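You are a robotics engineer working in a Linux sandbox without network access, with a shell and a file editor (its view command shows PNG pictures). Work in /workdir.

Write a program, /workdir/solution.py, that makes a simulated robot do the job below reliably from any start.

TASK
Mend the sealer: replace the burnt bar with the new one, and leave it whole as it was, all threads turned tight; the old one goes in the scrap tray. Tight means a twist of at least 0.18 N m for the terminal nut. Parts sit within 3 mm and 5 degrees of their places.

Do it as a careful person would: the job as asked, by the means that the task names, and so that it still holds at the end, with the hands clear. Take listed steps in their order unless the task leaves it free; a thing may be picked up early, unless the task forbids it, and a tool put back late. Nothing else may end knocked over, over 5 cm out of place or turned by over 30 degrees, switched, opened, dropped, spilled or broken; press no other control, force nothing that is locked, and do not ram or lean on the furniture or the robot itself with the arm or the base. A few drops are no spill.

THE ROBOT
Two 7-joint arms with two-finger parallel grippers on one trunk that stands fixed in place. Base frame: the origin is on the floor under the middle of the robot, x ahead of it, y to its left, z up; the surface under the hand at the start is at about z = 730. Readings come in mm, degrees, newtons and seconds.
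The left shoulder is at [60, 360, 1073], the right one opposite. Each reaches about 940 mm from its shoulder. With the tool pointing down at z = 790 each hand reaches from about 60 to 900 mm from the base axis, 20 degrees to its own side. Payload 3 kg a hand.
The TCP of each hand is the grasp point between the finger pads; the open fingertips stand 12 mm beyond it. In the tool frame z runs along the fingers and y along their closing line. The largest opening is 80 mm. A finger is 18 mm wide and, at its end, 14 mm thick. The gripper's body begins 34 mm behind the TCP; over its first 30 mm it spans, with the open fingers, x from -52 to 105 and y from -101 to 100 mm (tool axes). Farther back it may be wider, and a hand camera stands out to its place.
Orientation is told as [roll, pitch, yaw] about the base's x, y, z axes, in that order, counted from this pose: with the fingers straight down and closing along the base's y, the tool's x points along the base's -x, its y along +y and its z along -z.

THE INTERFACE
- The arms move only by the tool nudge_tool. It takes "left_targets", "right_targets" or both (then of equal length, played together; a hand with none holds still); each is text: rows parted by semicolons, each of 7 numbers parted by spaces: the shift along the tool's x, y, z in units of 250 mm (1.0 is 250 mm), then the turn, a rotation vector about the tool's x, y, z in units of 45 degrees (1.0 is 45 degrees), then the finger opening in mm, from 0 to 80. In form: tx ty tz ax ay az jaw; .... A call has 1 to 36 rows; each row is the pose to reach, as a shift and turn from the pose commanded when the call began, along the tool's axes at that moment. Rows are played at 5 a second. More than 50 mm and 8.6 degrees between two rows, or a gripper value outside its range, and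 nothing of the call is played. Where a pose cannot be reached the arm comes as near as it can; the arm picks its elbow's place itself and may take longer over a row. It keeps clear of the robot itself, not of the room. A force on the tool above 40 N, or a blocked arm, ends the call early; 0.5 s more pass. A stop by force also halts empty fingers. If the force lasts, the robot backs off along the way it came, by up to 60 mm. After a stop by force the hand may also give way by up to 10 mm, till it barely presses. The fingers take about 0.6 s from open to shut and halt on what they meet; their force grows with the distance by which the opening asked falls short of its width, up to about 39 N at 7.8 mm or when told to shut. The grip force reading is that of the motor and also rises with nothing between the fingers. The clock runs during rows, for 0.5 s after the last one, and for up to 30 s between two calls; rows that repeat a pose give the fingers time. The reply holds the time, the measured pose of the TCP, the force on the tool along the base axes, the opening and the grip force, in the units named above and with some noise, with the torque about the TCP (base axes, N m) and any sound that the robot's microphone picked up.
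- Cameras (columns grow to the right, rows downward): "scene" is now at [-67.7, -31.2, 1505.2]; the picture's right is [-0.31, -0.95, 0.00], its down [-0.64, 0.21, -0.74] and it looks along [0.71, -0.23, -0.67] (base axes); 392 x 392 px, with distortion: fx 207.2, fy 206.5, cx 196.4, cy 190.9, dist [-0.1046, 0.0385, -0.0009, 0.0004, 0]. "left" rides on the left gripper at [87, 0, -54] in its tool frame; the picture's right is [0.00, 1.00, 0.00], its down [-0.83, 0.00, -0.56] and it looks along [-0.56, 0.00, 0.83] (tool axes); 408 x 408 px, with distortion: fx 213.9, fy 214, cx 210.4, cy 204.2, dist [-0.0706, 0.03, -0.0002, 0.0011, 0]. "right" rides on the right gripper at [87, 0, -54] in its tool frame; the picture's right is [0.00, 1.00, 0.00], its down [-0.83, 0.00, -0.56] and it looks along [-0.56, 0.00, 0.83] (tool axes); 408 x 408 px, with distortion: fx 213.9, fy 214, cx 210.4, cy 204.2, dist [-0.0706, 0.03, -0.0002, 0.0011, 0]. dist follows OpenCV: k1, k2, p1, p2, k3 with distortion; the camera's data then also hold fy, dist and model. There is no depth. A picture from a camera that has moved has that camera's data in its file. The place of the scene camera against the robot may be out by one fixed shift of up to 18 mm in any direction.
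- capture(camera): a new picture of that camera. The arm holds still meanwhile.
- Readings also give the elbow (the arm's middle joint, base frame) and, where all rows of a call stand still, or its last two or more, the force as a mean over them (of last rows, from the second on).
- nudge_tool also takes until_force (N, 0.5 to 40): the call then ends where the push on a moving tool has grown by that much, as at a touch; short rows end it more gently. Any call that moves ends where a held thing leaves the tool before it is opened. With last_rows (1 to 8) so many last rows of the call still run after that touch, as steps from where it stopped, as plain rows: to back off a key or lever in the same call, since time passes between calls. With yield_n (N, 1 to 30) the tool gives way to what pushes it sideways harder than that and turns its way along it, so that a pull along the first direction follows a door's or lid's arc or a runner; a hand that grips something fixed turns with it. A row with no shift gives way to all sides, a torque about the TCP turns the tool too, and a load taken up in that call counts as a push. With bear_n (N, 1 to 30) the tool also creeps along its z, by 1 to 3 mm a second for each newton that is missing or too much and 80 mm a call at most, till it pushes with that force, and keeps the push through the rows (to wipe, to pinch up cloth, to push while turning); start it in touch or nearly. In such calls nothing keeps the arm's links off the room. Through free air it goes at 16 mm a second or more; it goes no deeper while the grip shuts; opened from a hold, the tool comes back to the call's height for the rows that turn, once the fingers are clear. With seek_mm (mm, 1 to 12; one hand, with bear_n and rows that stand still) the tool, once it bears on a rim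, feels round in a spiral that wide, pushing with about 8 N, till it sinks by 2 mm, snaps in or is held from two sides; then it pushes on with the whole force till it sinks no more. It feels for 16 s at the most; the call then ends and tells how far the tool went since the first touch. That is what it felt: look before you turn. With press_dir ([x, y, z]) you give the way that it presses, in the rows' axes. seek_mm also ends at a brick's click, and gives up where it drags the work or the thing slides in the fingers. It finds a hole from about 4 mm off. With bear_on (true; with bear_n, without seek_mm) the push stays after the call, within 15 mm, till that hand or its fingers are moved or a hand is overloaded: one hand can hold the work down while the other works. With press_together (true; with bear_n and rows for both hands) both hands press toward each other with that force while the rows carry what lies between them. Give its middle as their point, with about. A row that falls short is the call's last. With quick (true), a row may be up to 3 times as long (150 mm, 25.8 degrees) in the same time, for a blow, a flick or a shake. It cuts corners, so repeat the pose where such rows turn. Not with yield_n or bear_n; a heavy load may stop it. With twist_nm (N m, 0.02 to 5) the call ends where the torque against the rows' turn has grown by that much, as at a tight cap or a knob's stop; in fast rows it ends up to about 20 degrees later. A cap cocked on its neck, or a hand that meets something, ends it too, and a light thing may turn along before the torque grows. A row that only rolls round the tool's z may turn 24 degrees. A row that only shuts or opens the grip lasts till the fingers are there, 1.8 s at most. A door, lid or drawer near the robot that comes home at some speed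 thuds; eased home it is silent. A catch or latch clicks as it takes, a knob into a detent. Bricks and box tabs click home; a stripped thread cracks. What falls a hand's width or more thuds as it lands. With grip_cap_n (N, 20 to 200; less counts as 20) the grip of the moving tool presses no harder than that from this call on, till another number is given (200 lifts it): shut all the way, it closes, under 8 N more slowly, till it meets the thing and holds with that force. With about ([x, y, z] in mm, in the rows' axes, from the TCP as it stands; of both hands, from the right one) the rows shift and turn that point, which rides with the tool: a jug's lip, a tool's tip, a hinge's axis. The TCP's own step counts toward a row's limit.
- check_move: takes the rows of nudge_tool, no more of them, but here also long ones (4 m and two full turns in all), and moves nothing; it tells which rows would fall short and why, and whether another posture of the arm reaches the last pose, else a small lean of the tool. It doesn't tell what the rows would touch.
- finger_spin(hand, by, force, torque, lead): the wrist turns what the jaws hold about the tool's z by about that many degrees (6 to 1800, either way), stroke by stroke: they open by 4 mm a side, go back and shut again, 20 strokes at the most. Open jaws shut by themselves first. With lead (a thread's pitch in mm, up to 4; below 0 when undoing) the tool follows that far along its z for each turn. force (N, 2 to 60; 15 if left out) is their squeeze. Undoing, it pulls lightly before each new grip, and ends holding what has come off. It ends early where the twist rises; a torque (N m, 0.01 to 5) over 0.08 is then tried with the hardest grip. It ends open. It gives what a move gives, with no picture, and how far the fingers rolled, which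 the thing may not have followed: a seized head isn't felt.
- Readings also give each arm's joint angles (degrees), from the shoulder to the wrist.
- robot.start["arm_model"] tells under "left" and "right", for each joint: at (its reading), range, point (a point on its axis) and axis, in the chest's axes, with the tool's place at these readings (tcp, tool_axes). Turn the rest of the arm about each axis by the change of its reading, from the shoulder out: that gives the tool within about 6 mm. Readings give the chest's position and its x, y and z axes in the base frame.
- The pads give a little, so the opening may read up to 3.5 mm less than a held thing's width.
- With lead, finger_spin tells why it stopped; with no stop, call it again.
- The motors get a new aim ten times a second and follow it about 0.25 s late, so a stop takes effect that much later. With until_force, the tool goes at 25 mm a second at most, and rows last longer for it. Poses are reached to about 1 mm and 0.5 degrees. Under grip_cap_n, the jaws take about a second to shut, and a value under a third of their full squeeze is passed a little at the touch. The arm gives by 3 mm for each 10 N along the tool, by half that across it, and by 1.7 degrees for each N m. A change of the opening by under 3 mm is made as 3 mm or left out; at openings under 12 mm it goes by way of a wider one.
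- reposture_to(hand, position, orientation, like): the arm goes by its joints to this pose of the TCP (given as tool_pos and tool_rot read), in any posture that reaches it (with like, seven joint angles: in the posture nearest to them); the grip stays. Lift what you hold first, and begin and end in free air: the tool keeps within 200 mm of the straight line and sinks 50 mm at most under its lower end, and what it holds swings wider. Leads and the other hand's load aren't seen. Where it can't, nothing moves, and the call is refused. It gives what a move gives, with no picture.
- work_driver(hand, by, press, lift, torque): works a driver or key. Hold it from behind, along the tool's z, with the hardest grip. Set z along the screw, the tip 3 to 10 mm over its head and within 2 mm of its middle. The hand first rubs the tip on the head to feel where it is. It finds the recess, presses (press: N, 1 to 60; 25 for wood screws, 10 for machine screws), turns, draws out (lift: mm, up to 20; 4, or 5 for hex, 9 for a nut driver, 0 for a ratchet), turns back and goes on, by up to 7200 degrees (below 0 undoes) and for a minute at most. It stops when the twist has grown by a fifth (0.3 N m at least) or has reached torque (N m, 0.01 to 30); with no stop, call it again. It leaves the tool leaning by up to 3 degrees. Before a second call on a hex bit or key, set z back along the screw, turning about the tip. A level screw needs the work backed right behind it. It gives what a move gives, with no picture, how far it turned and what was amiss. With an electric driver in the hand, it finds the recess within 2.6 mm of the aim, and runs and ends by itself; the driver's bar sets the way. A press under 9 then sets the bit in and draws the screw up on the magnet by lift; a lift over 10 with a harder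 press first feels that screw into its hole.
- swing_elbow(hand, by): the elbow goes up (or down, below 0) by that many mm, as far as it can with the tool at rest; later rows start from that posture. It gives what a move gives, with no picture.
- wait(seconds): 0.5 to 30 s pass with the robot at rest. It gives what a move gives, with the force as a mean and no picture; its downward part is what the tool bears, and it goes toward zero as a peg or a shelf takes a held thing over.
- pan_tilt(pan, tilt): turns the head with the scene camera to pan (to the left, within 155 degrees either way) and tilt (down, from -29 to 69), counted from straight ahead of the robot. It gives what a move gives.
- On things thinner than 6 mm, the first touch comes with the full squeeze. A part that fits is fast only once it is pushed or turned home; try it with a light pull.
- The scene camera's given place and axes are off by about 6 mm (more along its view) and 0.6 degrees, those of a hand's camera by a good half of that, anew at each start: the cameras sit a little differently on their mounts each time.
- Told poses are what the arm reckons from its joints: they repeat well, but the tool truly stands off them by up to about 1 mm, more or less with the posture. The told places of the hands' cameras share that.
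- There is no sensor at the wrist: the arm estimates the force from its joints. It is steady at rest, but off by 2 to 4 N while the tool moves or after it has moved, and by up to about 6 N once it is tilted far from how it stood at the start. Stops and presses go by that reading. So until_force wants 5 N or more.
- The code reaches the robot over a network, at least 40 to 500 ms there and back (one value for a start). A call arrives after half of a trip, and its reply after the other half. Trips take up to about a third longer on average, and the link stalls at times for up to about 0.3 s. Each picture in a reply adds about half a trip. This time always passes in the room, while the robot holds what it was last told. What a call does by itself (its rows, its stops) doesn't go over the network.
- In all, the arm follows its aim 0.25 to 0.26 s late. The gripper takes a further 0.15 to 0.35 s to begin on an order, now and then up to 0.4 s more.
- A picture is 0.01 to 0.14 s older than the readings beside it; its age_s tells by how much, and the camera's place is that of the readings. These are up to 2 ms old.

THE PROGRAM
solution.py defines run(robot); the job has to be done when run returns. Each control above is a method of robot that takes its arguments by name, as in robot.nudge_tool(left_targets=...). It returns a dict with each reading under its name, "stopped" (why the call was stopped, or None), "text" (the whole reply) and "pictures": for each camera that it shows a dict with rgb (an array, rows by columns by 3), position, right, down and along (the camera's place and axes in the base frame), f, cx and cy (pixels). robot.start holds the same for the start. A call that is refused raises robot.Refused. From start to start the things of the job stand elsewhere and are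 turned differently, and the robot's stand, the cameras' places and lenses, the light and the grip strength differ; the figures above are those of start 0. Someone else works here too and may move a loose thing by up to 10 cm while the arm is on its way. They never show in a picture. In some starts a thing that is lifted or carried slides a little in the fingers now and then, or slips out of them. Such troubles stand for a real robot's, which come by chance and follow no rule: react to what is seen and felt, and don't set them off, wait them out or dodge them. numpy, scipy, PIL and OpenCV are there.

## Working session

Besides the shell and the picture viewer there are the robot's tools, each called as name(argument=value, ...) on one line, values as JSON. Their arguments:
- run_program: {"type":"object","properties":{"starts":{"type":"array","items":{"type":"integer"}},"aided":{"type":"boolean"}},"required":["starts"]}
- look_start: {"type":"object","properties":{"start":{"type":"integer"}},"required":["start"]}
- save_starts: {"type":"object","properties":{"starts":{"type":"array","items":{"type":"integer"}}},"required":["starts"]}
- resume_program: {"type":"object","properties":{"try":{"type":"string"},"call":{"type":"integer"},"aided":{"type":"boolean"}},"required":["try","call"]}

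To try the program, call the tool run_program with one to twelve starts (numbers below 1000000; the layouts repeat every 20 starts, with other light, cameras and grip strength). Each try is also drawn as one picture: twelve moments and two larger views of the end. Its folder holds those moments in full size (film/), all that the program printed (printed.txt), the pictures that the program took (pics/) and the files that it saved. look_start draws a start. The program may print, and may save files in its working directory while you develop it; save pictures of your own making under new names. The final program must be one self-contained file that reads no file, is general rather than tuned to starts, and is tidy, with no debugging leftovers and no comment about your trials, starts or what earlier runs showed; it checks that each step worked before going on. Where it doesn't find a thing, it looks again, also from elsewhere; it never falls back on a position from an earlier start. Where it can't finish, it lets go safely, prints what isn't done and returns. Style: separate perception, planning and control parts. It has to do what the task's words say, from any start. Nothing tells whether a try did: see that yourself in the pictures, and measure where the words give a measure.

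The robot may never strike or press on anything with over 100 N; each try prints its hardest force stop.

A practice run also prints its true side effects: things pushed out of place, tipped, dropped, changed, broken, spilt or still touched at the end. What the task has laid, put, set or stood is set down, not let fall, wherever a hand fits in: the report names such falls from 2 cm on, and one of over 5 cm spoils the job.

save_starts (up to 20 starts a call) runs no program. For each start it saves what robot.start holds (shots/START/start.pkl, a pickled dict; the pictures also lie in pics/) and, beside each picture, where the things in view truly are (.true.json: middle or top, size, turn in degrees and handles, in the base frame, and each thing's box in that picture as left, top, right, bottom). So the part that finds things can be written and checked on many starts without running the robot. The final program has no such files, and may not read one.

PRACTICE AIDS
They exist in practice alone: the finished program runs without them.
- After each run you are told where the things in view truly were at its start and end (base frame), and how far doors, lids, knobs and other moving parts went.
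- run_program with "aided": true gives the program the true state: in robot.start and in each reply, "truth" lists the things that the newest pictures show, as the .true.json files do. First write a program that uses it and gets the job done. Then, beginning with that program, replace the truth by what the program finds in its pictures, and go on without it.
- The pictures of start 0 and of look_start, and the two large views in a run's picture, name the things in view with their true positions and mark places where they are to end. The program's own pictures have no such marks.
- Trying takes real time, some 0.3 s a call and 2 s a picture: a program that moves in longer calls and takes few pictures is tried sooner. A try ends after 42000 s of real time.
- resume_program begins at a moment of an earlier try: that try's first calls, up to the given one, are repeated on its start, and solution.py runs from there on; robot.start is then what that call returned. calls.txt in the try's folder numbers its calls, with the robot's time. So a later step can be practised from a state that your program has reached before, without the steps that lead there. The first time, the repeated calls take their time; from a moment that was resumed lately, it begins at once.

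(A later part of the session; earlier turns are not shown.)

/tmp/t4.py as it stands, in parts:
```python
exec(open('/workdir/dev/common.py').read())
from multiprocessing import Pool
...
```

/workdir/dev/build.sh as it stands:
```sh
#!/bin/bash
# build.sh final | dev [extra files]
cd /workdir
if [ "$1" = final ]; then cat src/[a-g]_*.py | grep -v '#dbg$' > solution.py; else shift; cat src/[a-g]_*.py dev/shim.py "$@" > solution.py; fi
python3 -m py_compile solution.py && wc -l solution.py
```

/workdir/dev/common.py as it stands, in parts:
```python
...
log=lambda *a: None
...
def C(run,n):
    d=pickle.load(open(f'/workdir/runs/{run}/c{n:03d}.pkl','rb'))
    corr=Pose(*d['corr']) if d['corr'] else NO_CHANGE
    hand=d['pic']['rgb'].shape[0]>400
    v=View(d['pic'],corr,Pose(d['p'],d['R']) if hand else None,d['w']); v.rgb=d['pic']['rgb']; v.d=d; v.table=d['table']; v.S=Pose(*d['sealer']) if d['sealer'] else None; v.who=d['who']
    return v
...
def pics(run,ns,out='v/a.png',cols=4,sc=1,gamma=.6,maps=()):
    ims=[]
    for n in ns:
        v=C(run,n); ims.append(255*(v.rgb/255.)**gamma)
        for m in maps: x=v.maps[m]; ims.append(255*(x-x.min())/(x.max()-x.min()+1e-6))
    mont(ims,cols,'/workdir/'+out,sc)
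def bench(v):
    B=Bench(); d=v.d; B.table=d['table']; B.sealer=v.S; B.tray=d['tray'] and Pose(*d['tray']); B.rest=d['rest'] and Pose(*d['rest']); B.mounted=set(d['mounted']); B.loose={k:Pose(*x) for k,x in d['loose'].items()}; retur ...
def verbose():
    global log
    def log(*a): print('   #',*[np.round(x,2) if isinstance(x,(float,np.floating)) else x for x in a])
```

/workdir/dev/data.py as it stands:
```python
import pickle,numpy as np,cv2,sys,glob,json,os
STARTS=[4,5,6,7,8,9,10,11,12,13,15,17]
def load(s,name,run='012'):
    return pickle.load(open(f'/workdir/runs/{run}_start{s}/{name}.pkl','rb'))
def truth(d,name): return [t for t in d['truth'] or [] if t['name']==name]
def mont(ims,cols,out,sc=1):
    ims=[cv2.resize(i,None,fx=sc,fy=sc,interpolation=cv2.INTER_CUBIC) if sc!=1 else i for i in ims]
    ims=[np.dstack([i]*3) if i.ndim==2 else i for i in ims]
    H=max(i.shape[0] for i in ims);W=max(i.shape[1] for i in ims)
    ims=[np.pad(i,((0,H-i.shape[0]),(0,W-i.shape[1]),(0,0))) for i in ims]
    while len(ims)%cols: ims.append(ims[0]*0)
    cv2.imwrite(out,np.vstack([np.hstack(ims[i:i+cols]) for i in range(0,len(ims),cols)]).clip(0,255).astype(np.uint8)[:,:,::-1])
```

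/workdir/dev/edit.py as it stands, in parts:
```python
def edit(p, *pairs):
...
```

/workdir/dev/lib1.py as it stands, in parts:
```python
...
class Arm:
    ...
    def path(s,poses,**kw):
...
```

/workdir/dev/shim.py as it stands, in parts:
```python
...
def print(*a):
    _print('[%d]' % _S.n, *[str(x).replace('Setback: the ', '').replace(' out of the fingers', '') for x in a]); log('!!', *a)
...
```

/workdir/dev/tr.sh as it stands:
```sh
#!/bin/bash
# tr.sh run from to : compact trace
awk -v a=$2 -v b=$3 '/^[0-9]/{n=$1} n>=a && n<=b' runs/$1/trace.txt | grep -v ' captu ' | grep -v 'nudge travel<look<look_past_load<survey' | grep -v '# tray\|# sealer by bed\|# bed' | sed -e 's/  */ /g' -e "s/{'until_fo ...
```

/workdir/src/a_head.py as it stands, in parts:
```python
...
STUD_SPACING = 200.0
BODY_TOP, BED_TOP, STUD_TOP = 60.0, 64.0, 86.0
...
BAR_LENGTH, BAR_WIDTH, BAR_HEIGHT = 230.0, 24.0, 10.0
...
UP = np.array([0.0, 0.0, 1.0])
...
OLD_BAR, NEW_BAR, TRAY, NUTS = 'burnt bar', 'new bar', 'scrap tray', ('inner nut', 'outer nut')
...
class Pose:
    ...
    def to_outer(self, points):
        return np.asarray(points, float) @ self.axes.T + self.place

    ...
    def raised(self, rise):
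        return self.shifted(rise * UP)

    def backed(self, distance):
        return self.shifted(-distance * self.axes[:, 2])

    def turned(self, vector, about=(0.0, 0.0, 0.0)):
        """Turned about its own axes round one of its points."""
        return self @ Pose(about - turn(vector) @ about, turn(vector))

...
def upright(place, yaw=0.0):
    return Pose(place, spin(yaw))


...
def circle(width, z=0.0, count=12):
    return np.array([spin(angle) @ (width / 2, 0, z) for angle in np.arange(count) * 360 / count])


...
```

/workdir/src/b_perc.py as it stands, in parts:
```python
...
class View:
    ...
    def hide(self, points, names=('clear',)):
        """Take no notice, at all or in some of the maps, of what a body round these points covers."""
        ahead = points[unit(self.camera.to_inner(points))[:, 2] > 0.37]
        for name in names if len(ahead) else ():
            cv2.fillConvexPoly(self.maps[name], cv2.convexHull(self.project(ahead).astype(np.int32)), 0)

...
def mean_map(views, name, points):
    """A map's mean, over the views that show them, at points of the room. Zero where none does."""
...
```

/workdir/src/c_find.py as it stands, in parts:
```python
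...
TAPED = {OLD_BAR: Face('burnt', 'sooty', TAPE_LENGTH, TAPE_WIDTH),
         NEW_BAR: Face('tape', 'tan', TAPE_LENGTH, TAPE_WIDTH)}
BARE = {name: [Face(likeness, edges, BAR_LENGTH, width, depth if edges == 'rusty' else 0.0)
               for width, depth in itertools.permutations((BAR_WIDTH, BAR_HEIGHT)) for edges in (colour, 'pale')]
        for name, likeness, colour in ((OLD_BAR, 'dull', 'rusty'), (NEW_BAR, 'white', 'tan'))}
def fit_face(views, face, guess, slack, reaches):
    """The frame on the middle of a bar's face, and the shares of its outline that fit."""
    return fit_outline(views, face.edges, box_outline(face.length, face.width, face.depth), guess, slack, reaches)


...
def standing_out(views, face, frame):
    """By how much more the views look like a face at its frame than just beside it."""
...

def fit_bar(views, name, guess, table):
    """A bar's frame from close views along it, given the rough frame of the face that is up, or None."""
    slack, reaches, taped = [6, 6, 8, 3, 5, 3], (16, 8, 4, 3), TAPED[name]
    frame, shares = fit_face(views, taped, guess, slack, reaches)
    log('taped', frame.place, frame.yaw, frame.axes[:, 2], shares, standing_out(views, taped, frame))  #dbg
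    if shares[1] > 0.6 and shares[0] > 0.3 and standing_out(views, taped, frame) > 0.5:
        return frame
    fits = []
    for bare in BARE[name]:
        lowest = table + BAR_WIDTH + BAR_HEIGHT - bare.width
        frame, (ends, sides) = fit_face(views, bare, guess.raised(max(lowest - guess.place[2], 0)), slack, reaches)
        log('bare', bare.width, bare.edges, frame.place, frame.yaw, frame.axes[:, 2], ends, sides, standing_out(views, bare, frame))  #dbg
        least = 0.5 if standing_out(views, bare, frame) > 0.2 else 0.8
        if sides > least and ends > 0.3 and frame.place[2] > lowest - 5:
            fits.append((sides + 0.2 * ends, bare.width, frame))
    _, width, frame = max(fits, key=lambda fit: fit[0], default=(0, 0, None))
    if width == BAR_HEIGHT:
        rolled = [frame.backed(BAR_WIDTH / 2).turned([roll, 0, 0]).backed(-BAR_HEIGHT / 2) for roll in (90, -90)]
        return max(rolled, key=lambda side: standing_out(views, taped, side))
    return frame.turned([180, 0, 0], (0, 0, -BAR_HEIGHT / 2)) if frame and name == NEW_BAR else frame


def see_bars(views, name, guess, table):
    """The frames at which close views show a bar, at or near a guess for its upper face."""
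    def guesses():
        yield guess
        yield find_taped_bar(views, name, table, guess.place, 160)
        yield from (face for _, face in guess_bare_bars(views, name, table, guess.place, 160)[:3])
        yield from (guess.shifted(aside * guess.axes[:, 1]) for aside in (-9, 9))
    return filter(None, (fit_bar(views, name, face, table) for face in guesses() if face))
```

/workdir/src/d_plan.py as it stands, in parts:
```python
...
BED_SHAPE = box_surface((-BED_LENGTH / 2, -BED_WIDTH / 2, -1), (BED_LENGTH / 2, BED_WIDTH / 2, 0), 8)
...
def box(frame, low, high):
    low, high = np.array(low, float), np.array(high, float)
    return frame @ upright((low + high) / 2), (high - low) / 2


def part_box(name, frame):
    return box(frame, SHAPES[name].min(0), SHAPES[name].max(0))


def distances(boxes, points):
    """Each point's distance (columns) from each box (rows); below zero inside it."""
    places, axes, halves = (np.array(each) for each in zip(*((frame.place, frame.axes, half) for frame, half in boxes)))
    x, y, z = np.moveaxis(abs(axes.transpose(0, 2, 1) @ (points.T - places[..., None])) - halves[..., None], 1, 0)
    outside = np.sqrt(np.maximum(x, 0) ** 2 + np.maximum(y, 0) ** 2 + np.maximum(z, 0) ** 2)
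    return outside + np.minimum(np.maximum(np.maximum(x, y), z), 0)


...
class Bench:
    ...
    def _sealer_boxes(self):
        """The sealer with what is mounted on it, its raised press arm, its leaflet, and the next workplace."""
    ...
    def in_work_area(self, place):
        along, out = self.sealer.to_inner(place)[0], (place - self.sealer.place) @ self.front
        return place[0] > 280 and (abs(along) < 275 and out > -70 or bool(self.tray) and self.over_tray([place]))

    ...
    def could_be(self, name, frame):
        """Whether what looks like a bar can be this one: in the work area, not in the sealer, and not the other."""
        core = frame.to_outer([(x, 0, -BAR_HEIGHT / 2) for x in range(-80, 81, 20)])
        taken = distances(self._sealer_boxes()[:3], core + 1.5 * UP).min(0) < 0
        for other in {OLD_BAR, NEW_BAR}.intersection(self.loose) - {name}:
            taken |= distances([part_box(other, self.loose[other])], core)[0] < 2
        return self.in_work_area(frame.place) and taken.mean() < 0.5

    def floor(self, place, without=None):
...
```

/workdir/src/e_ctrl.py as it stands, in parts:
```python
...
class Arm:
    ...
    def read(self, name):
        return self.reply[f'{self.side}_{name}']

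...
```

```bash
cd /workdir; dev/tr.sh 039_start61 1 80 175 | grep -v '# taped\|# rest\|# bar \|measure_sealer\|draw_back' | sed -e 's/ j \[[^]]*\] e[-0-9]*//' | awk '!/# bare/ || ($(NF-1)>0.5)' | head -70; grep -n 'limit' runs/039_start61/trace.txt | cut -c1-250
```

```text
 # guesses ((0.75 [ 655.6 -140.51 800.7 ] 90.00) (0.30 [ 688.93 -145.37 814.7 ] 89.91) (0.24 [ 585.6 -235.51 742.7 ] 90.00) (0.25 [ 580.6 -235.51 754.7 ] 90.00))
9 1159.9 travel<look<_looks<_look_at_bar [627.3, -165.1, 865.9] [0.1, 0.0, 90.0] F [-1.1, -0.7, 0.0] w 80.0 ['stops so far: 1, the hardest at 50 N']
11 1161.8 travel<look<_looks<_look_at_bar [682.8, -166.2, 864.7] [0.2, 0.0, 90.0] F [-1.9, -1.0, 0.3] w 80.0 ['stops so far: 1, the hardest at 50 N']
 # bare 24.00 tan [ 661.87 -138.45 797.09] 89.54 [ 0.01 -0. 1. ] 0.93 0.59 -0.02
 # bare 24.00 pale [ 660.56 -139.15 796.78] 89.95 [-0.12 -0. 0.99] 0.85 0.95 0.00
 # lies new bar [ 661.76 -139.11 786.85] 89.95 [ 0.12 0. -0.99] [-93.78 27.11 -8.2 106.22 27.27 -7.49] False
13 1164.2 travel<look<_looks<_look_at_bar [633.2, -164.9, 858.1] [0.0, 0.0, 90.0] F [0.6, -0.5, 0.1] w 80.0 ['stops so far: 1, the hardest at 50 N']
15 1166.1 travel<look<_looks<_look_at_bar [688.1, -164.2, 865.0] [0.2, -0.1, 90.0] F [-1.1, -1.4, -0.6] w 80.0 ['stops so far: 1, the hardest at 50 N']
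 # bare 24.00 tan [ 661.76 -138.65 797.31] 89.66 [ 0.05 -0. 1. ] 0.97 0.57 0.00
 # bare 24.00 pale [ 660.62 -139.31 797.76] 89.94 [-0.09 -0. 1. ] 0.86 0.94 0.00
 # lies new bar [ 661.5 -139.28 787.8 ] 89.94 [ 0.09 0. -1. ] [-93.95 27.39 -7.25 106.05 27.5 -6.55] False
 # grip None False
 # drag [ 660.62 -139.31 809.76] [-0.06 0. 0. ] 8 [660.75 -59.31 809.76] 0.00
17 1170.8 travel<drag<pick_up<fetch [660.9, -138.3, 835.2] [-0.2, -0.1, -0.4] F [0.3, -1.9, -0.2] w 70.0 ['stops so far: 1, the hardest at 50 N']
18 1175.2 feel<drag<pick_up<fetch uf6.0 [660.6, -139.6, 810.9] [0.0, -0.1, -0.1] F [-0.1, -0.3, 0.9] w 70.0 19 the TOUCH ['stops so far: 1, the hardest at
19 1178.0 drag<pick_up<fetch<fit_new_bar {'bear_n': 8.0} [661.3, -60.1, 810.7] [0.1, -0.2, -0.1] F [-2.9, -5.0, 9.2] w 69.6 ['stops so far: 1, the hardest
20 1179.3 drag<pick_up<fetch<fit_new_bar [660.3, -59.7, 830.7] [0.0, -0.1, -0.1] F [-0.7, -0.1, -1.4] w 70.0 ['stops so far: 1, the hardest at 50 N']
 # guesses ((0.61 [656.63 -59.28 800.7 ] 90.00) (0.40 [686.63 -79.28 754.7 ] 90.00) (0.32 [694.13 -64.28 742.7 ] 90.00) (0.30 [ 688.93 -145.37 814.7 ] 89.91))
27 1198.8 travel<look<_looks<_look_at_bar [628.5, -83.7, 865.8] [-0.2, -0.1, 90.1] F [-1.7, 0.5, 1.3] w 80.0 ['stops so far: 1, the hardest at 50 N']
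29 1200.7 travel<look<_looks<_look_at_bar [684.5, -85.0, 865.1] [-0.1, -0.2, 89.9] F [-1.2, -0.5, -0.6] w 80.0 ['stops so far: 1, the hardest at 50 N']
 # bare 24.00 tan [661.52 -60.12 797.78] 89.72 [-0.01 -0. 1. ] 0.88 0.63 0.01
 # bare 24.00 pale [660.89 -60.33 797.42] 89.87 [-0.11 -0.01 0.99] 0.90 0.81 0.01
 # lies new bar [661.96 -60.25 787.48] 89.87 [ 0.11 0.01 -0.99] [-14.92 27.18 -8.01 185.07 27.05 -6.44] False
31 1203.2 travel<look<_looks<_look_at_bar [633.9, -85.1, 859.7] [0.2, 0.2, 89.9] F [-0.7, -0.4, -0.9] w 80.0 ['stops so far: 1, the hardest at 50 N']
33 1205.1 travel<look<_looks<_look_at_bar [688.6, -85.6, 864.7] [0.3, 0.2, 89.9] F [-0.9, 0.7, -0.9] w 80.0 ['stops so far: 1, the hardest at 50 N']
 # bare 24.00 tan [661.65 -60.04 797.68] 89.77 [ 0.01 -0. 1. ] 0.92 0.64 0.00
 # bare 24.00 pale [660.96 -60.3 797.79] 89.83 [-0.08 -0. 1. ] 0.89 0.79 -0.00
 # bare 24.00 pale [817.03 -72.02 735.06] 82.95 [0.03 0. 1. ] 0.15 0.56 0.33
 # bare 10.00 pale [793.43 -73.42 764.57] 83.50 [-0.04 -0.01 1. ] 0.33 0.53 0.10
 # bare 24.00 pale [816.98 -72.02 735.15] 82.95 [0.02 0. 1. ] 0.15 0.56 0.33
 # bare 10.00 pale [807.03 -64.85 738.19] 84.17 [-0.24 0.01 0.97] 0.25 0.86 0.36
 # bare 24.00 pale [821.59 -35.11 734.95] 82.65 [-0.03 0.02 1. ] 0.08 0.57 0.53
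 # bare 10.00 pale [809.4 -42.38 738.49] 84.22 [-0.24 0. 0.97] 0.08 0.87 0.41
 # bare 24.00 tan [661.64 -60.04 797.68] 89.78 [ 0.01 -0. 1. ] 0.92 0.64 0.00
 # bare 24.00 pale [660.96 -60.29 797.8 ] 89.82 [-0.08 -0. 1. ] 0.88 0.79 -0.00
 # bare 24.00 tan [661.65 -59.99 797.67] 89.77 [ 0.01 -0. 1. ] 0.88 0.64 0.00
 # !! Setback: the new bar is not where it was.
 # guesses ((0.62 [656.96 -60.25 800.7 ] 90.00) (0.37 [686.96 -77.75 754.7 ] 90.00) (0.30 [694.46 -62.75 742.7 ] 90.00) (0.30 [ 688.93 -145.37 814.7 ] 89.91))
43 1229.1 travel<look<_looks<_look_at_bar [629.3, -85.0, 865.2] [-0.2, 0.2, 89.8] F [-0.1, 0.0, 0.0] w 80.0 ['stops so far: 1, the hardest at 50 N']
45 1231.1 travel<look<_looks<_look_at_bar [684.6, -85.6, 864.7] [0.1, 0.2, 90.2] F [-1.6, -1.1, 1.2] w 80.0 ['stops so far: 1, the hardest at 50 N']
 # bare 24.00 tan [661.39 -60.03 797.07] 89.77 [-0.02 -0.01 1. ] 0.91 0.61 0.01
 # bare 24.00 pale [661.25 -60.23 793.44] 89.32 [-0.16 0.05 0.99] 0.92 0.67 0.01
 # bare 24.00 pale [817.09 -76.73 735.01] 83.07 [-0.05 0.01 1. ] 0.12 0.56 0.31
 # bare 10.00 pale [806.3 -77.44 736.79] 84.18 [-0.2 0. 0.98] 0.19 0.88 0.35
 # bare 24.00 pale [830.3 38.47 735.51] 83.94 [-0.09 -0.01 1. ] 0.04 0.52 0.51
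 # bare 10.00 pale [817.5 27.43 738.24] 84.17 [-0.18 -0. 0.98] 0.04 1.00 0.31
 # bare 24.00 pale [817.58 -70.93 734.31] 82.70 [-0.04 0.02 1. ] 0.15 0.56 0.35
 # bare 10.00 pale [807.71 -69.81 736.26] 84.02 [-0.2 0.01 0.98] 0.03 0.83 0.37
 # bare 24.00 tan [661.39 -60.03 797.07] 89.77 [-0.02 -0.01 1. ] 0.91 0.61 0.01
 # bare 24.00 pale [660.73 -60.27 796.87] 89.84 [-0.1 -0.01 0.99] 0.89 0.80 0.01
 # bare 24.00 tan [661.37 -60.02 797.07] 89.76 [-0.02 -0.01 1. ] 0.95 0.61 0.01
 # guesses ((0.61 [654.46 -60.25 800.7 ] 90.00) (0.31 [689.46 -62.75 754.7 ] 90.00) (0.25 [699.46 -57.75 742.7 ] 93.00) (0.30 [ 688.93 -145.37 814.7 ] 89.91))
54 1261.1 travel<look<_looks<_look_at_bar [661.7, -87.6, 828.8] [0.1, -0.1, 89.8] F [-0.1, 0.2, 0.2] w 80.0 ['stops so far: 1, the hardest at 50 N']
56 1263.0 travel<look<_looks<_look_at_bar [717.1, -87.3, 839.7] [0.2, 0.0, 89.8] F [-1.0, -1.1, -0.3] w 80.0 ['stops so far: 1, the hardest at 50 N']
 # bare 24.00 pale [818.12 -68.31 736.89] 82.70 [-0.12 0.03 0.99] 0.16 0.55 0.30
 # bare 10.00 pale [799.45 -70.98 757.76] 83.51 [-0. -0.01 1. ] 0.42 0.52 0.06
 # bare 24.00 tan [808.37 83.52 800.47] 72.69 [0.04 0.12 0.99] 0.14 0.53 0.17
58 1267.8 travel<look<_looks<_look_at_bar [660.5, -170.3, 879.0] [-0.1, -0.2, 90.2] F [-0.7, -1.4, -0.7] w 80.0 ['stops so far: 1, the hardest at 50 N']
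60 1269.7 travel<look<_looks<_look_at_bar [717.2, -170.4, 880.5] [0.0, -0.2, 90.2] F [-1.8, 0.9, -0.8] w 80.0 ['stops so far: 1, the hardest at 50 N']
 # bare 24.00 pale [ 690.41 -148.76 800.52] 89.56 [0.11 0.03 0.99] 0.90 0.58 -0.00
 # bare 24.00 pale [813.36 -94.73 739.25] 83.57 [-0.08 -0.01 1. ] 0.15 0.54 0.42
 # bare 10.00 pale [ 803.4 -103.84 736.68] 83.69 [ 0.07 -0.02 1. ] 0.18 0.64 0.19
 # bare 24.00 pale [ 812.4 -102.21 737.83] 83.30 [-0.04 0. 1. ] 0.26 0.53 0.35
 # bare 10.00 pale [ 803.39 -105.42 736.38] 83.59 [ 0.11 -0.02 0.99] 0.25 0.64 0.20
 # bare 24.00 pale [ 697.06 -147.2 826.75] 90.20 [-0.02 0.04 1. ] 0.72 0.52 -0.07
 # guesses ((0.50 [656.96 -57.75 800.7 ] 90.00) (0.22 [684.46 -77.75 754.7 ] 87.00) (0.30 [ 688.93 -145.37 814.7 ] 89.91) (0.16 [691.96 -82.75 742.7 ] 87.00))
68 1292.9 travel<look<_looks<_look_at_bar [662.7, -107.1, 827.6] [0.0, 0.3, 86.9] F [-0.9, -1.3, 0.7] w 80.0 ['stops so far: 1, the hardest at 50 N']
70 1294.8 travel<look<_looks<_look_at_bar [718.3, -109.4, 836.6] [0.1, 0.3, 86.9] F [-1.0, -0.2, -0.6] w 80.0 ['stops so far: 1, the hardest at 50 N']
 # bare 10.00 pale [805.62 -34.89 747.79] 87.17 [-0.09 -0.12 0.99] 0.20 0.63 0.25
 # bare 24.00 pale [819.8 22.47 733.71] 85.90 [ 0.66 -0.11 0.74] 0.45 0.72 0.33
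```

```bash
cd /workdir && cat > /tmp/e4.py <<'E'
import sys; sys.path.insert(0,'/workdir/dev')
from edit import edit
edit('c_find.py',
('''        least = 0.5 if standing_out(views, bare, frame) > 0.2 else 0.8
        if sides > least and ends > 0.3 and frame.place[2] > lowest - 5:
''','''        contrast = max(standing_out(views, bare, frame), -standing_out(views, bare._replace(likeness='sealer'), frame))
        if sides > (0.5 if contrast > 0.2 else 0.8) and ends > 0.3 and frame.place[2] > lowest - 5:
'''),
("ends, sides, standing_out(views, bare, frame))  #dbg","-standing_out(views, bare._replace(likeness='sealer'), frame), ends, sides, standing_out(views, bare, frame))  #dbg"))
edit('d_plan.py',
('''        taken = distances(self._sealer_boxes()[:3], core + 1.5 * UP).min(0) < 0
        for other in {OLD_BAR, NEW_BAR}.intersection(self.loose) - {name}:
            taken |= distances([part_box(other, self.loose[other])], core)[0] < 2
        return self.in_work_area(frame.place) and taken.mean() < 0.5
''','''        taken = [box(self.sealer, (-200, -40, -BED_TOP), (128, 40, -8)), box(self.sealer, (-118, -14, -8), (118, 14, 0))]
        taken += [part_box(other, pose) for other, pose in self.loose.items() if other not in (name, *NUTS)]
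        return self.in_work_area(frame.place) and np.median(distances(taken, core).min(0)) > 2.3
'''))
E
python3 /tmp/e4.py; awk 'length>120 && !/#dbg/ {print FILENAME": "FNR}' src/*.py; python3 /tmp/t4.py > /tmp/t4.out; wc -l /tmp/t4.out; cat > /tmp/t5.py <<'E'
import re
for l in open('/tmp/t4.out'):
    if 'None' in l: print(l,end=''); continue
    m=re.search(r'\] (\d+) -> \[(.*)\] (\d+) (\S+)',l); e=[float(x) for x in m[2].split()]; t=int(m[1]); ft=int(m[3])
    dt=min(abs(t-ft),abs(180-t-ft))
    if max(abs(e[0]),abs(e[1]))>2 or abs(e[2])>2.5 or dt>5 or abs(float(m[4]))>1: print(l,end='')
E
python3 /tmp/t5.py
```

```text
src/d_plan.py: 285
88 /tmp/t4.out
028_start41 241 bur [489.0, -325.0, 739.0] 180 -> [ 0.1 -3.4 -0.1] 1 0.2
028_start41 278 bur [484.0, -325.0, 739.0] 180 -> [-0.4 -4.3  0.2] 1 0.4
028_start41 301 bur [481.0, -325.0, 739.0] 180 -> [ 0.1 -4.2  0.2] 1 -0.5
028_start41 310 bur [481.0, -325.0, 739.0] 180 -> [-0.1 -3.8 -0. ] 1 -0.5
037_start55 144 bur [591.0, -147.0, 742.0] 90 -> [ 0.9 -0.2  2.9] 87 0.7
038_start57 126 bur [626.0, -193.0, 742.0] 90 -> [ 1.9 -1.6  2. ] 83 -0.2
038_start57 141 bur [627.0, -94.0, 742.0] 90 -> [ 2.  -0.1  1.1] 80 0.0
038_start57 145 bur [627.0, -94.0, 742.0] 90 -> [ 2.2 -0.9  0.2] 81 -0.1
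038_start58 409 new [651.0, -143.0, 793.0] 180 -> [ 0.7 -0.  -2.8] 174 0.2
038_start58 481 new [656.0, -139.0, 800.0] 90 -> [-0.3 -0.2 -7.1] 79 0.5
038_start59 190 bur [541.0, -118.0, 752.0] 172 -> [-3.6  2.8  1.7] 91 -2.6
038_start61 207 bur [396.0, -145.0, 735.0] 180 -> [ 1.9 -1.1  0.8] 6 0.1
038_start61 354 new [652.0, -140.0, 795.0] 167 -> [ 1.3 -0.8 -4.4] 176 0.0
038_start61 358 new [652.0, -140.0, 795.0] 167 -> [ 1.2 -0.9 -4.8] 175 0.1
038_start61 444 new [679.0, -143.0, 806.0] 90 -> [ 5.6 -6.3  4.6] 66 -0.2
038_start61 537 new [680.0, -142.0, 806.0] 90 -> [ 6.5 31.7 -4.6] 165 -0.4
039_start61 10 new [660.0, -138.0, 793.0] 180 -> [ 1.2 -1.1 -1.2] 173 -0.0
039_start61 28 new [660.0, -60.0, 793.0] 180 -> [ 1.4 -0.3 -0.6] 174 -0.1
039_start61 32 new [660.0, -60.0, 793.0] 180 -> None
```

```bash
cd /workdir && cat > /tmp/t6.py <<'E'
exec(open('/workdir/dev/common.py').read())
verbose()
run,n=sys.argv[1],int(sys.argv[2])
vs=[C(run,n),C(run,n+2)]; B=bench(vs[0])
for v in vs: v.hide(v.S.to_outer(BED_SHAPE),('white','dull'))
t=[t for t in vs[1].d['truth'] if t['name']==NEW_BAR][0]; print(t)
g=upright(np.array(t['centre'])+[3,-4,7],t['yaw']+1.5)
f=fit_bar(vs,NEW_BAR,g,B.table); print(f and (f.place,B.could_be(NEW_BAR,f)))
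pics(run,[n,n+2],cols=4,maps=('pale','tan','sealer'))
E
python3 /tmp/t6.py 039_start61 32
```

```text
{'name': 'new bar', 'centre': [660.0, -60.0, 793.0], 'size': [230.0, 24.0, 10.0], 'yaw': -90.0, 'tilt': 180, 'foot_top_z': [788.0, 798.0]}
   # taped [661.63 -51.33 798.  ] -90.24 [0.02 0.   1.  ] [0.02 0.68] -0.01
   # bare 24.0 tan [661.65 -60.04 797.65] -90.22 [ 0.02 -0.    1.  ] -0.0 0.92 0.64 0.0
   # bare 24.0 pale [661.4  -60.26 794.23] -90.58 [-0.12  0.05  0.99] -0.0 0.93 0.65 0.01
   # bare 10.0 tan [660.15 -65.25 795.43] -87.78 [-0.    0.06  1.  ] 0.01 0.03 0.01 0.0
   # bare 10.0 pale [668.68 -60.53 797.39] -90.43 [-0.07  0.01  1.  ] -0.0 0.87 0.44 0.02
None
```

View /workdir/v/a.png

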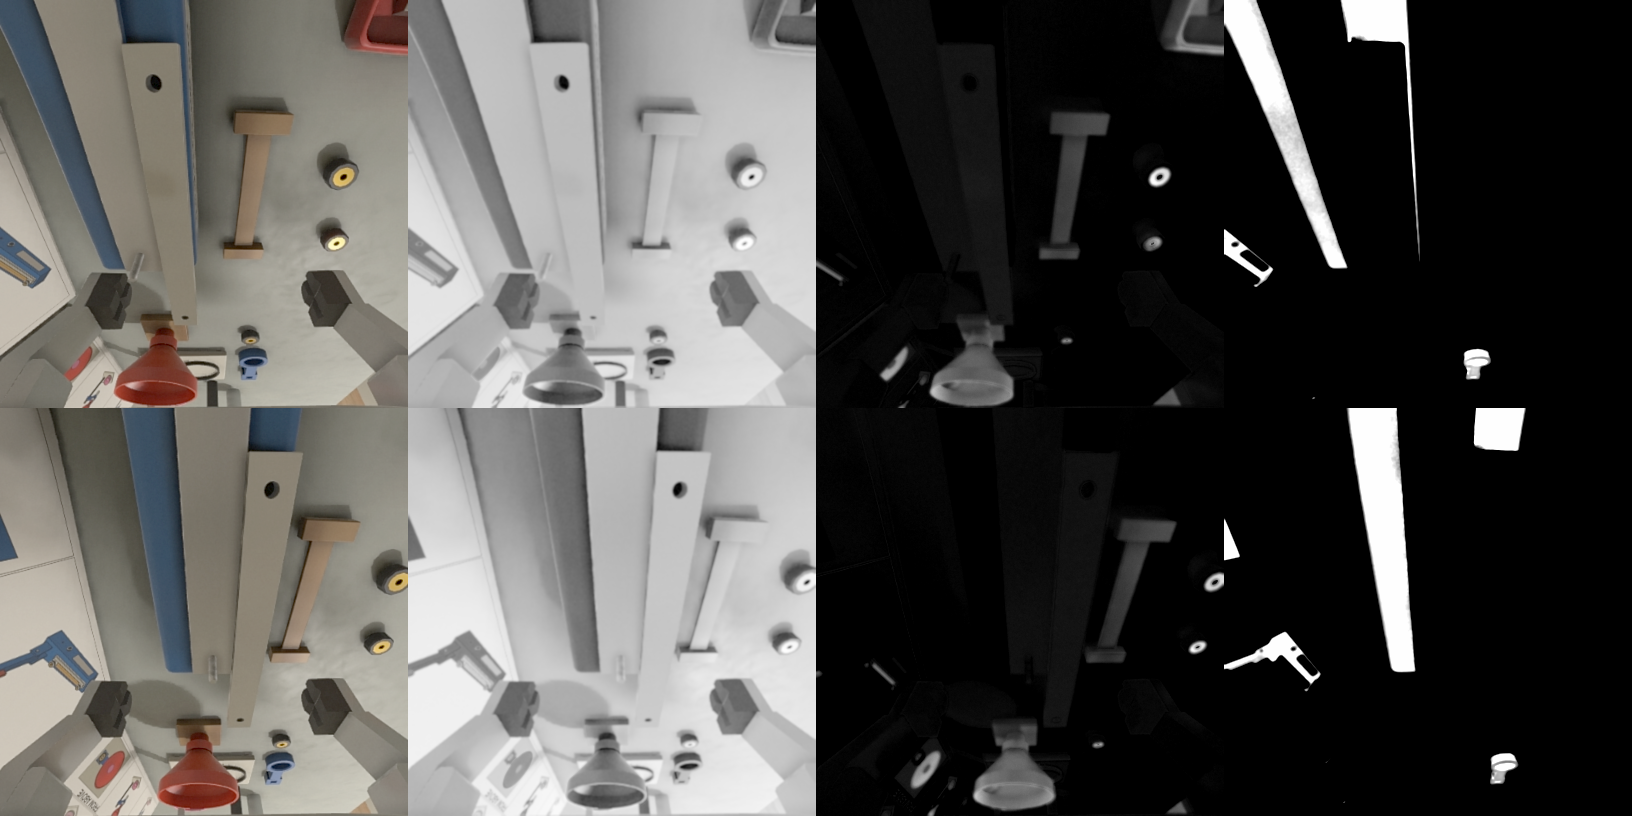

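```bash
cd /workdir && cat > /tmp/e5.py <<'E'
import sys; sys.path.insert(0,'/workdir/dev')
from edit import edit
edit('c_find.py',
(('def fit_bar(views, name, guess, table):','def see_bars('),
'''def hole_depth(views, frame):
    """By how much the darker of the two places for a flat bar's holes is darker than the metal round it."""
    def brightness(x, width):
        return np.mean(mean_map(views, 'pale', frame.to_outer(circle(width) + [x, 0, 0])))
    return max(brightness(x, 15) - brightness(x, 3) for x in (-STUD_SPACING / 2, STUD_SPACING / 2))


def bar_under(views, name, face, width):
    """The frame of a bar that has a bare face of this width up, and whether a hole or its tape bears that out."""
    if width == BAR_WIDTH:
        turned_over = face.turned([180, 0, 0], (0, 0, -BAR_HEIGHT / 2))
        return turned_over if name == NEW_BAR else face, hole_depth(views, face) > 20
    rolled = [face.backed(BAR_WIDTH / 2).turned([roll, 0, 0]).backed(-BAR_HEIGHT / 2) for roll in (90, -90)]
    tapes = [standing_out(views, TAPED[name], side) for side in rolled]
    return rolled[np.argmax(tapes)], max(tapes) > 0.4


def fit_bar(views, name, guess, table):
    """A bar's frame from close views along it, given the rough frame of the face that is up, or None."""
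    slack, reaches, fits = [6, 6, 8, 3, 5, 3], (16, 8, 4, 3), [(0.0, None)]
    frame, (ends, sides) = fit_face(views, TAPED[name], guess, slack, reaches)
    log('taped', frame.place, frame.yaw, frame.axes[:, 2], ends, sides, standing_out(views, TAPED[name], frame))  #dbg
    if sides > 0.6 and ends > 0.3 and standing_out(views, TAPED[name], frame) > 0.5:
        return frame
    for bare in BARE[name]:
        lowest = table + BAR_WIDTH + BAR_HEIGHT - bare.width
        face, (ends, sides) = fit_face(views, bare, guess.raised(max(lowest - guess.place[2], 0)), slack, reaches)
        frame, marked = bar_under(views, name, face, bare.width)
        log('bare', bare.width, bare.edges, face.place, face.yaw, face.axes[:, 2], marked, hole_depth(views, face), standing_out(views, TAPED[name], frame), ends, sides, standing_out(views, bare, face))  #dbg
        if sides > 0.5 and ends > 0.3 and face.place[2] > lowest - 5:
            if marked or standing_out(views, bare, face) > 0.2:
                fits.append((sides + 0.2 * ends + 0.2 * marked, frame))
    return max(fits, key=lambda fit: fit[0])[1]


'''))
edit('d_plan.py',
('''        taken = [box(self.sealer, (-200, -40, -BED_TOP), (128, 40, -8)), box(self.sealer, (-118, -14, -8), (118, 14, 0))]
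''','''        taken = [box(self.sealer, (-200, -y, -BED_TOP), (120, y, top)) for y, top in ((40, -8), (14, 0))]
'''))
E
python3 /tmp/e5.py; python3 /tmp/t4.py > /tmp/t4.out; wc -l /tmp/t4.out; python3 /tmp/t5.py; for a in "039_start61 32" "038_start59 190" "038_start58 481" "038_start57 141" "027_start7 57" "033_start47 276"; do python3 /tmp/t6.py $a | grep -v taped | cut -c1-130; done
```

```text
88 /tmp/t4.out
028_start41 241 bur [489.0, -325.0, 739.0] 180 -> [ 0.1 -3.4 -0.1] 1 0.2
028_start41 278 bur [484.0, -325.0, 739.0] 180 -> [-0.4 -4.3  0.2] 1 0.4
028_start41 301 bur [481.0, -325.0, 739.0] 180 -> [ 0.1 -4.2  0.2] 1 -0.5
028_start41 310 bur [481.0, -325.0, 739.0] 180 -> [-0.1 -3.8 -0. ] 1 -0.5
037_start55 144 bur [591.0, -147.0, 742.0] 90 -> [ 0.9 -0.2  2.9] 87 0.7
038_start57 126 bur [626.0, -193.0, 742.0] 90 -> [ 1.9 -1.6  2. ] 83 -0.2
038_start57 141 bur [627.0, -94.0, 742.0] 90 -> [ 2.  -0.1  1.1] 80 0.0
038_start57 145 bur [627.0, -94.0, 742.0] 90 -> [ 2.2 -0.9  0.2] 81 -0.1
038_start58 409 new [651.0, -143.0, 793.0] 180 -> [ 0.7 -0.  -2.8] 174 0.2
038_start58 481 new [656.0, -139.0, 800.0] 90 -> [-0.3 -0.2 -7.1] 79 0.5
038_start59 190 bur [541.0, -118.0, 752.0] 172 -> [-2.   2.1  1.4] 11 -1.6
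038_start61 207 bur [396.0, -145.0, 735.0] 180 -> [ 1.9 -1.1  0.8] 6 0.1
038_start61 354 new [652.0, -140.0, 795.0] 167 -> [ 1.3 -0.8 -4.4] 176 0.0
038_start61 358 new [652.0, -140.0, 795.0] 167 -> [ 1.2 -0.9 -4.8] 175 0.1
038_start61 444 new [679.0, -143.0, 806.0] 90 -> [ 1.5 -4.4  2.7] 89 -0.2
038_start61 537 new [680.0, -142.0, 806.0] 90 -> [ 0.2  2.4 -0.7] 84 -0.2
039_start61 10 new [660.0, -138.0, 793.0] 180 -> [ 1.2 -1.1 -1.2] 173 -0.0
039_start61 28 new [660.0, -60.0, 793.0] 180 -> [ 1.4 -0.3 -0.6] 174 -0.1
039_start61 32 new [660.0, -60.0, 793.0] 180 -> [ 2.  -0.5 -3.7] 173 -0.6
{'name': 'new bar', 'centre': [660.0, -60.0, 793.0], 'size': [230.0, 24.0, 10.0], 'yaw': -90.0, 'tilt': 180, 'foot_top_z': [788.0,
   # bare 24.0 tan [661.65 -60.04 797.65] -90.22 [ 0.02 -0.    1.  ] True 194.61 0.0 0.92 0.64 0.0
   # bare 24.0 pale [661.4  -60.26 794.23] -90.58 [-0.12  0.05  0.99] True 181.95 0.0 0.93 0.65 0.01
   # bare 10.0 tan [660.15 -65.25 795.43] -87.78 [-0.    0.06  1.  ] False -0.07 0.0 0.03 0.01 0.0
   # bare 10.0 pale [668.68 -60.53 797.39] -90.43 [-0.07  0.01  1.  ] False -18.16 0.0 0.87 0.44 0.02
(array([662.61, -60.74, 784.31]), np.True_)
{'name': 'new bar', 'centre': [468.0, -121.0, 747.0], 'size': [230.0, 24.0, 10.0], 'yaw': -102.0, 'tilt': 0, 'foot_top_z': [742.0,
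(array([ 467.29, -120.8 ,  752.2 ]), np.True_)
{'name': 'new bar', 'centre': [656.0, -139.0, 800.0], 'size': [230.0, 24.0, 10.0], 'yaw': -91.0, 'tilt': 90, 'foot_top_z': [788.0,
   # bare 24.0 tan [ 659.8  -138.98  823.94] -85.4 [0.01 0.11 0.99] False 19.26 0.0 0.19 0.13 0.04
   # bare 24.0 pale [ 655.89 -141.93  800.26] -91.55 [-0.41 -0.03  0.91] False -4.83 0.0 0.23 0.34 0.31
   # bare 10.0 tan [ 655.8  -138.79  806.01] -90.92 [-0.22 -0.02  0.98] False -1.38 0.0 1.0 0.48 0.43
   # bare 10.0 pale [ 658.02 -139.35  804.72] -90.53 [ 0.19 -0.01  0.98] True -5.23 0.45 0.84 0.66 0.3
(array([ 650.81, -139.14,  793.9 ]), np.True_)
{'name': 'new bar', 'centre': [541.0, -56.0, 747.0], 'size': [230.0, 24.0, 10.0], 'yaw': -89.0, 'tilt': 0, 'foot_top_z': [742.0, 7
   # bare 24.0 tan [539.91 -61.9  750.7 ] -87.17 [-0.02  0.08  1.  ] True 67.32 0.0 0.83 0.6 0.43
   # bare 24.0 pale [539.67 -55.13 747.79] -87.98 [0.44 0.03 0.9 ] True 63.12 0.0 0.47 0.74 0.48
   # bare 10.0 tan [552.38 -66.42 764.94] -87.63 [0.08 0.11 0.99] False 3.83 0.02 0.55 0.3 0.41
   # bare 10.0 pale [546.8  -58.04 750.77] -87.54 [0.08 0.07 0.99] False -7.28 0.0 0.94 0.82 0.39
(array([535.31, -55.42, 738.8 ]), np.True_)
{'name': 'new bar', 'centre': [397.0, -23.0, 742.0], 'size': [230.0, 24.0, 10.0], 'yaw': -90.0, 'tilt': 90, 'foot_top_z': [730.0, 
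   # bare 24.0 tan [396.98 -25.05 750.21] -89.08 [ 0.7  -0.03  0.71] False -3.0 0.0 0.33 0.48 0.73
   # bare 24.0 pale [392.67 -24.66 751.24] -89.17 [-0.    0.09  1.  ] False 0.52 0.0 0.04 0.28 0.61
   # bare 10.0 tan [397.3  -23.81 747.88] -89.52 [ 0.21 -0.03  0.98] False -6.55 0.0 0.97 0.67 0.84
   # bare 10.0 pale [395.68 -23.21 753.27] -89.96 [-0.02  0.    1.  ] True -5.57 0.53 0.86 0.99 0.89
(array([400.87, -23.21, 741.35]), np.True_)
{'name': 'new bar', 'centre': [586.0, -101.0, 735.0], 'size': [230.0, 24.0, 10.0], 'yaw': -117.0, 'tilt': 180, 'foot_top_z': [730.
   # bare 24.0 tan [ 584.65 -106.28  737.42] -117.34 [-0.06 -0.    1.  ] True 27.19 0.0 0.38 0.51 0.94
   # bare 24.0 pale [ 586.81 -101.71  737.51] -117.64 [-0.04  0.02  1.  ] True 204.96 0.0 1.0 1.0 0.96
   # bare 10.0 tan [ 591.95 -105.93  746.08] -117.63 [0.04 0.13 0.99] False 50.56 0.0 0.18 0.07 0.42
   # bare 10.0 pale [ 592.76 -105.2   733.77] -117.4 [-0.07  0.08  0.99] False -13.24 0.04 0.91 0.4 0.51
(array([ 587.23, -101.87,  727.52]), np.True_)
```

```bash
cd /workdir && cat > /tmp/e6.py <<'E'
import sys; sys.path.insert(0,'/workdir/dev')
from edit import edit
edit('c_find.py',
('hole_depth(views, face) > 20','hole_depth(views, face) > 50'),
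('''        if sides > 0.5 and ends > 0.3 and face.place[2] > lowest - 5:
            if marked or standing_out(views, bare, face) > 0.2:
                fits.append((sides + 0.2 * ends + 0.2 * marked, frame))
''','''        looks_bare = (marked or standing_out(views, bare, face) > 0.2) and standing_out(views, TAPED[name], face) < 0.5
        if looks_bare and sides > 0.5 and ends > 0.3 and face.place[2] > lowest - 5:
            fits.append((sides + 0.2 * ends + 0.2 * marked, frame))
'''))
E
python3 /tmp/e6.py; awk 'length>120 && !/#dbg/ {print FILENAME": "FNR}' src/*.py; python3 /tmp/t4.py > /tmp/t4.out; grep -c None /tmp/t4.out; python3 /tmp/t5.py | wc -l; dev/build.sh dev /tmp/x6.py
```

```text
0
19
1942 solution.py
```

resume_program(try="038_start61", call=498, aided=true)

```text
start 61: the program ran to its end; ended at 1391 s after 137 calls; force stops 0; side effects: none; picture: runs/040_start61/film.png
truly, at the start (base frame, mm): new bar middle [595.0, -58.0, 747.0], turned -92.0 degrees; terminal nut middle [688.0, -45.0, 811.0], turned -90.0 degrees; terminal nut middle [688.0, -245.0, 811.0], turned -90.0 degrees; burnt bar middle [688.0, -145.0, 799.0], turned -90.0 degrees; sealer scrap top [497.0, -307.0, 734.0], turned -95.0 degrees; filling funnel middle [708.0, 190.0, 782.0], turned -90.0 degrees; sealer press arm middle [688.0, -348.0, 987.0], turned to 100.0 degrees (shut 0.0, open 100.0); funnel rest middle [708.0, 190.0, 745.0], turned -90.0 degrees; scrap tray middle [497.0, -307.0, 741.0], turned -95.0 degrees; thumb nut middle [568.0, 220.0, 737.0], turned -90.0 degrees; bar rest middle [595.0, -58.0, 736.0], turned -92.0 degrees; filling stand base middle [688.0, 350.0, 819.0], turned -90.0 degrees; ring arm middle [553.0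, 348.0, 738.0], turned 0.0 degrees; sealer leaflet middle [895.0, -120.0, 863.0], turned -97.0 degrees; filling stand leaflet middle [927.0, 350.0, 863.0], turned -90.0 degrees; bag sealer middle [685.0, -181.0, 788.0], turned -90.0 degrees
truly, at the end (base frame, mm): new bar middle [689.0, -145.0, 799.0], turned -90.0 degrees; terminal nut middle [498.0, -4.0, 737.0], turned 34.0 degrees; terminal nut middle [518.0, -84.0, 737.0], turned 91.0 degrees; burnt bar middle [498.0, -306.0, 739.0], turned -95.0 degrees; sealer scrap top [497.0, -307.0, 734.0], turned -95.0 degrees; scrap tray middle [497.0, -307.0, 741.0], turned -95.0 degrees; bag sealer middle [685.0, -181.0, 788.0], turned -90.0 degrees; sealer press arm middle [688.0, -348.0, 987.0], turned to 100.0 degrees (shut 0.0, open 100.0); bar rest middle [596.0, -58.0, 736.0], turned -92.0 degrees; ring arm middle [553.0, 348.0, 738.0], turned 0.0 degrees; spacer sleeve middle [633.0, 475.0, 797.0], turned -90.0 degrees; thumb nut middle [568.0, 220.0, 737.0], turned -90.0 degrees; bag spout middle [578.0, 545.0, 763.0], turned -90.0 degrees; sealer leaflet middle [895.0, -120.0, 863.0], turned -97.0 degrees; filling stand base middle [688.0, 350.0, 819.0], turned -90.0 degrees; filling funnel middle [708.0, 190.0, 782.0], turned -90.0 degrees
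truly, parts that move: sealer press arm turns from 0 (shut) to 100 (open) degrees: 100 at the start, 100 to 100 on the way, 100 at the end
[0] Setback: resumed.
[115] done ['the inner nut has not been tightened', 'the outer nut has not been tightened']
```

```bash
cd /workdir && ls && cat dev/build.sh && wc -l src/*.py && ls runs | tail -5
```

```text
__pycache__
dev
pics
runs
shots
solution.py
src
src_v1
src_v2
src_v3
src_v4
src_v5
src_v6
start0
v
#!/bin/bash
# build.sh final | dev [extra files]
cd /workdir
if [ "$1" = final ]; then cat src/[a-g]_*.py | grep -v '#dbg$' > solution.py; else shift; cat src/[a-g]_*.py dev/shim.py "$@" > solution.py; fi
python3 -m py_compile solution.py && wc -l solution.py
  163 src/a_head.py
  241 src/b_perc.py
  263 src/c_find.py
  424 src/d_plan.py
  265 src/e_ctrl.py
  511 src/f_job.py
 1867 total
038_start59
038_start60
038_start61
039_start61
040_start61
```

```bash
cd /workdir && cat /tmp/x5.py && echo ------- && cat /tmp/x4.py
```

```text
TRIES = 12
def _experiment(robot):
    job = Job(robot); arm, bench, hand = job.arm, job.bench, job.hand
    rng = np.random.default_rng(int(np.asarray(robot.start['pictures']['scene']['rgb'], np.int64).sum()))
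    left = {OLD_BAR: 2, NEW_BAR: 3}
    def dropping(step):
        def wrapped():
            name = arm.load
            if left[name]:
                left[name] -= 1
                out = rng.choice([rng.uniform(0, 4), rng.uniform(4, 18), rng.uniform(4, 18), rng.uniform(18, 40)])
                hand.travel(bench.sealer.raised(BAR_HEIGHT + 32 + rng.uniform(0, 8)).shifted(out * bench.front + rng.uniform(-6, 6) * bench.sealer.axes[:, 0]).turned([0, 0, rng.uniform(-2, 2)]) @ arm.in_hand.inverse())
                log('INJECT', name, out)
                arm.play([(arm.aim, j) for j in (arm.width + 7,) * 3 + (0, 0)])
            return step()
        return wrapped
    job.lay_in_tray = dropping(job.lay_in_tray); job.thread_bar_on_studs = dropping(job.thread_bar_on_studs)
    job.attempt(NEW_BAR, job.get_ready)
    for k in (0, 1): job.attempt(NUTS[k], job.take_off_nut, k)
    job.attempt(OLD_BAR, job.scrap_old_bar)
    job.attempt(NEW_BAR, job.fit_new_bar)
    print('done', job.undone()[:-2])
-------

_DROPS = {'take_off_nut': 0.5, 'scrap_old_bar': 1.0, 'fit_new_bar': 1.0, 'fit_nut': 0.7}
def _experiment(robot):
    job = Job(robot); arm, bench = job.arm, job.bench
    rng = np.random.default_rng(int(np.asarray(robot.start['pictures']['scene']['rgb'], np.int64).sum()))
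    done = set()
    def hook(kw, names):
        if not arm.load or 'right_targets' not in kw or names[0] != 'travel': return
        fr, phase = _sys._getframe(), None
        while fr:
            if fr.f_code.co_name in _DROPS: phase = fr.f_code.co_name
            fr = fr.f_back
        rows = [r.split() for r in kw['right_targets'].split(';')]
        key = (phase, arm.load)
        if phase is None or key in done or len(rows) < 8: return
        done.add(key)
        if rng.random() > _DROPS[phase]: return
        r = int(rng.integers(len(rows) // 5, len(rows)))
        r = min(r, 31)
        rows = rows[:r] + [rows[r][:6] + ['%.1f' % j] for j in (arm.width + 7, arm.width + 7, arm.width + 7, 0, 0)]
        log('INJECT', key, r)
        return dict(kw, right_targets='; '.join(' '.join(x) for x in rows))
    robot.hook = hook
    job.mend()
    print('done', job.undone())
```

```bash
cd /workdir && cp -r src src_v7 && dev/build.sh dev /tmp/x5.py
```

```text
1948 solution.py
```

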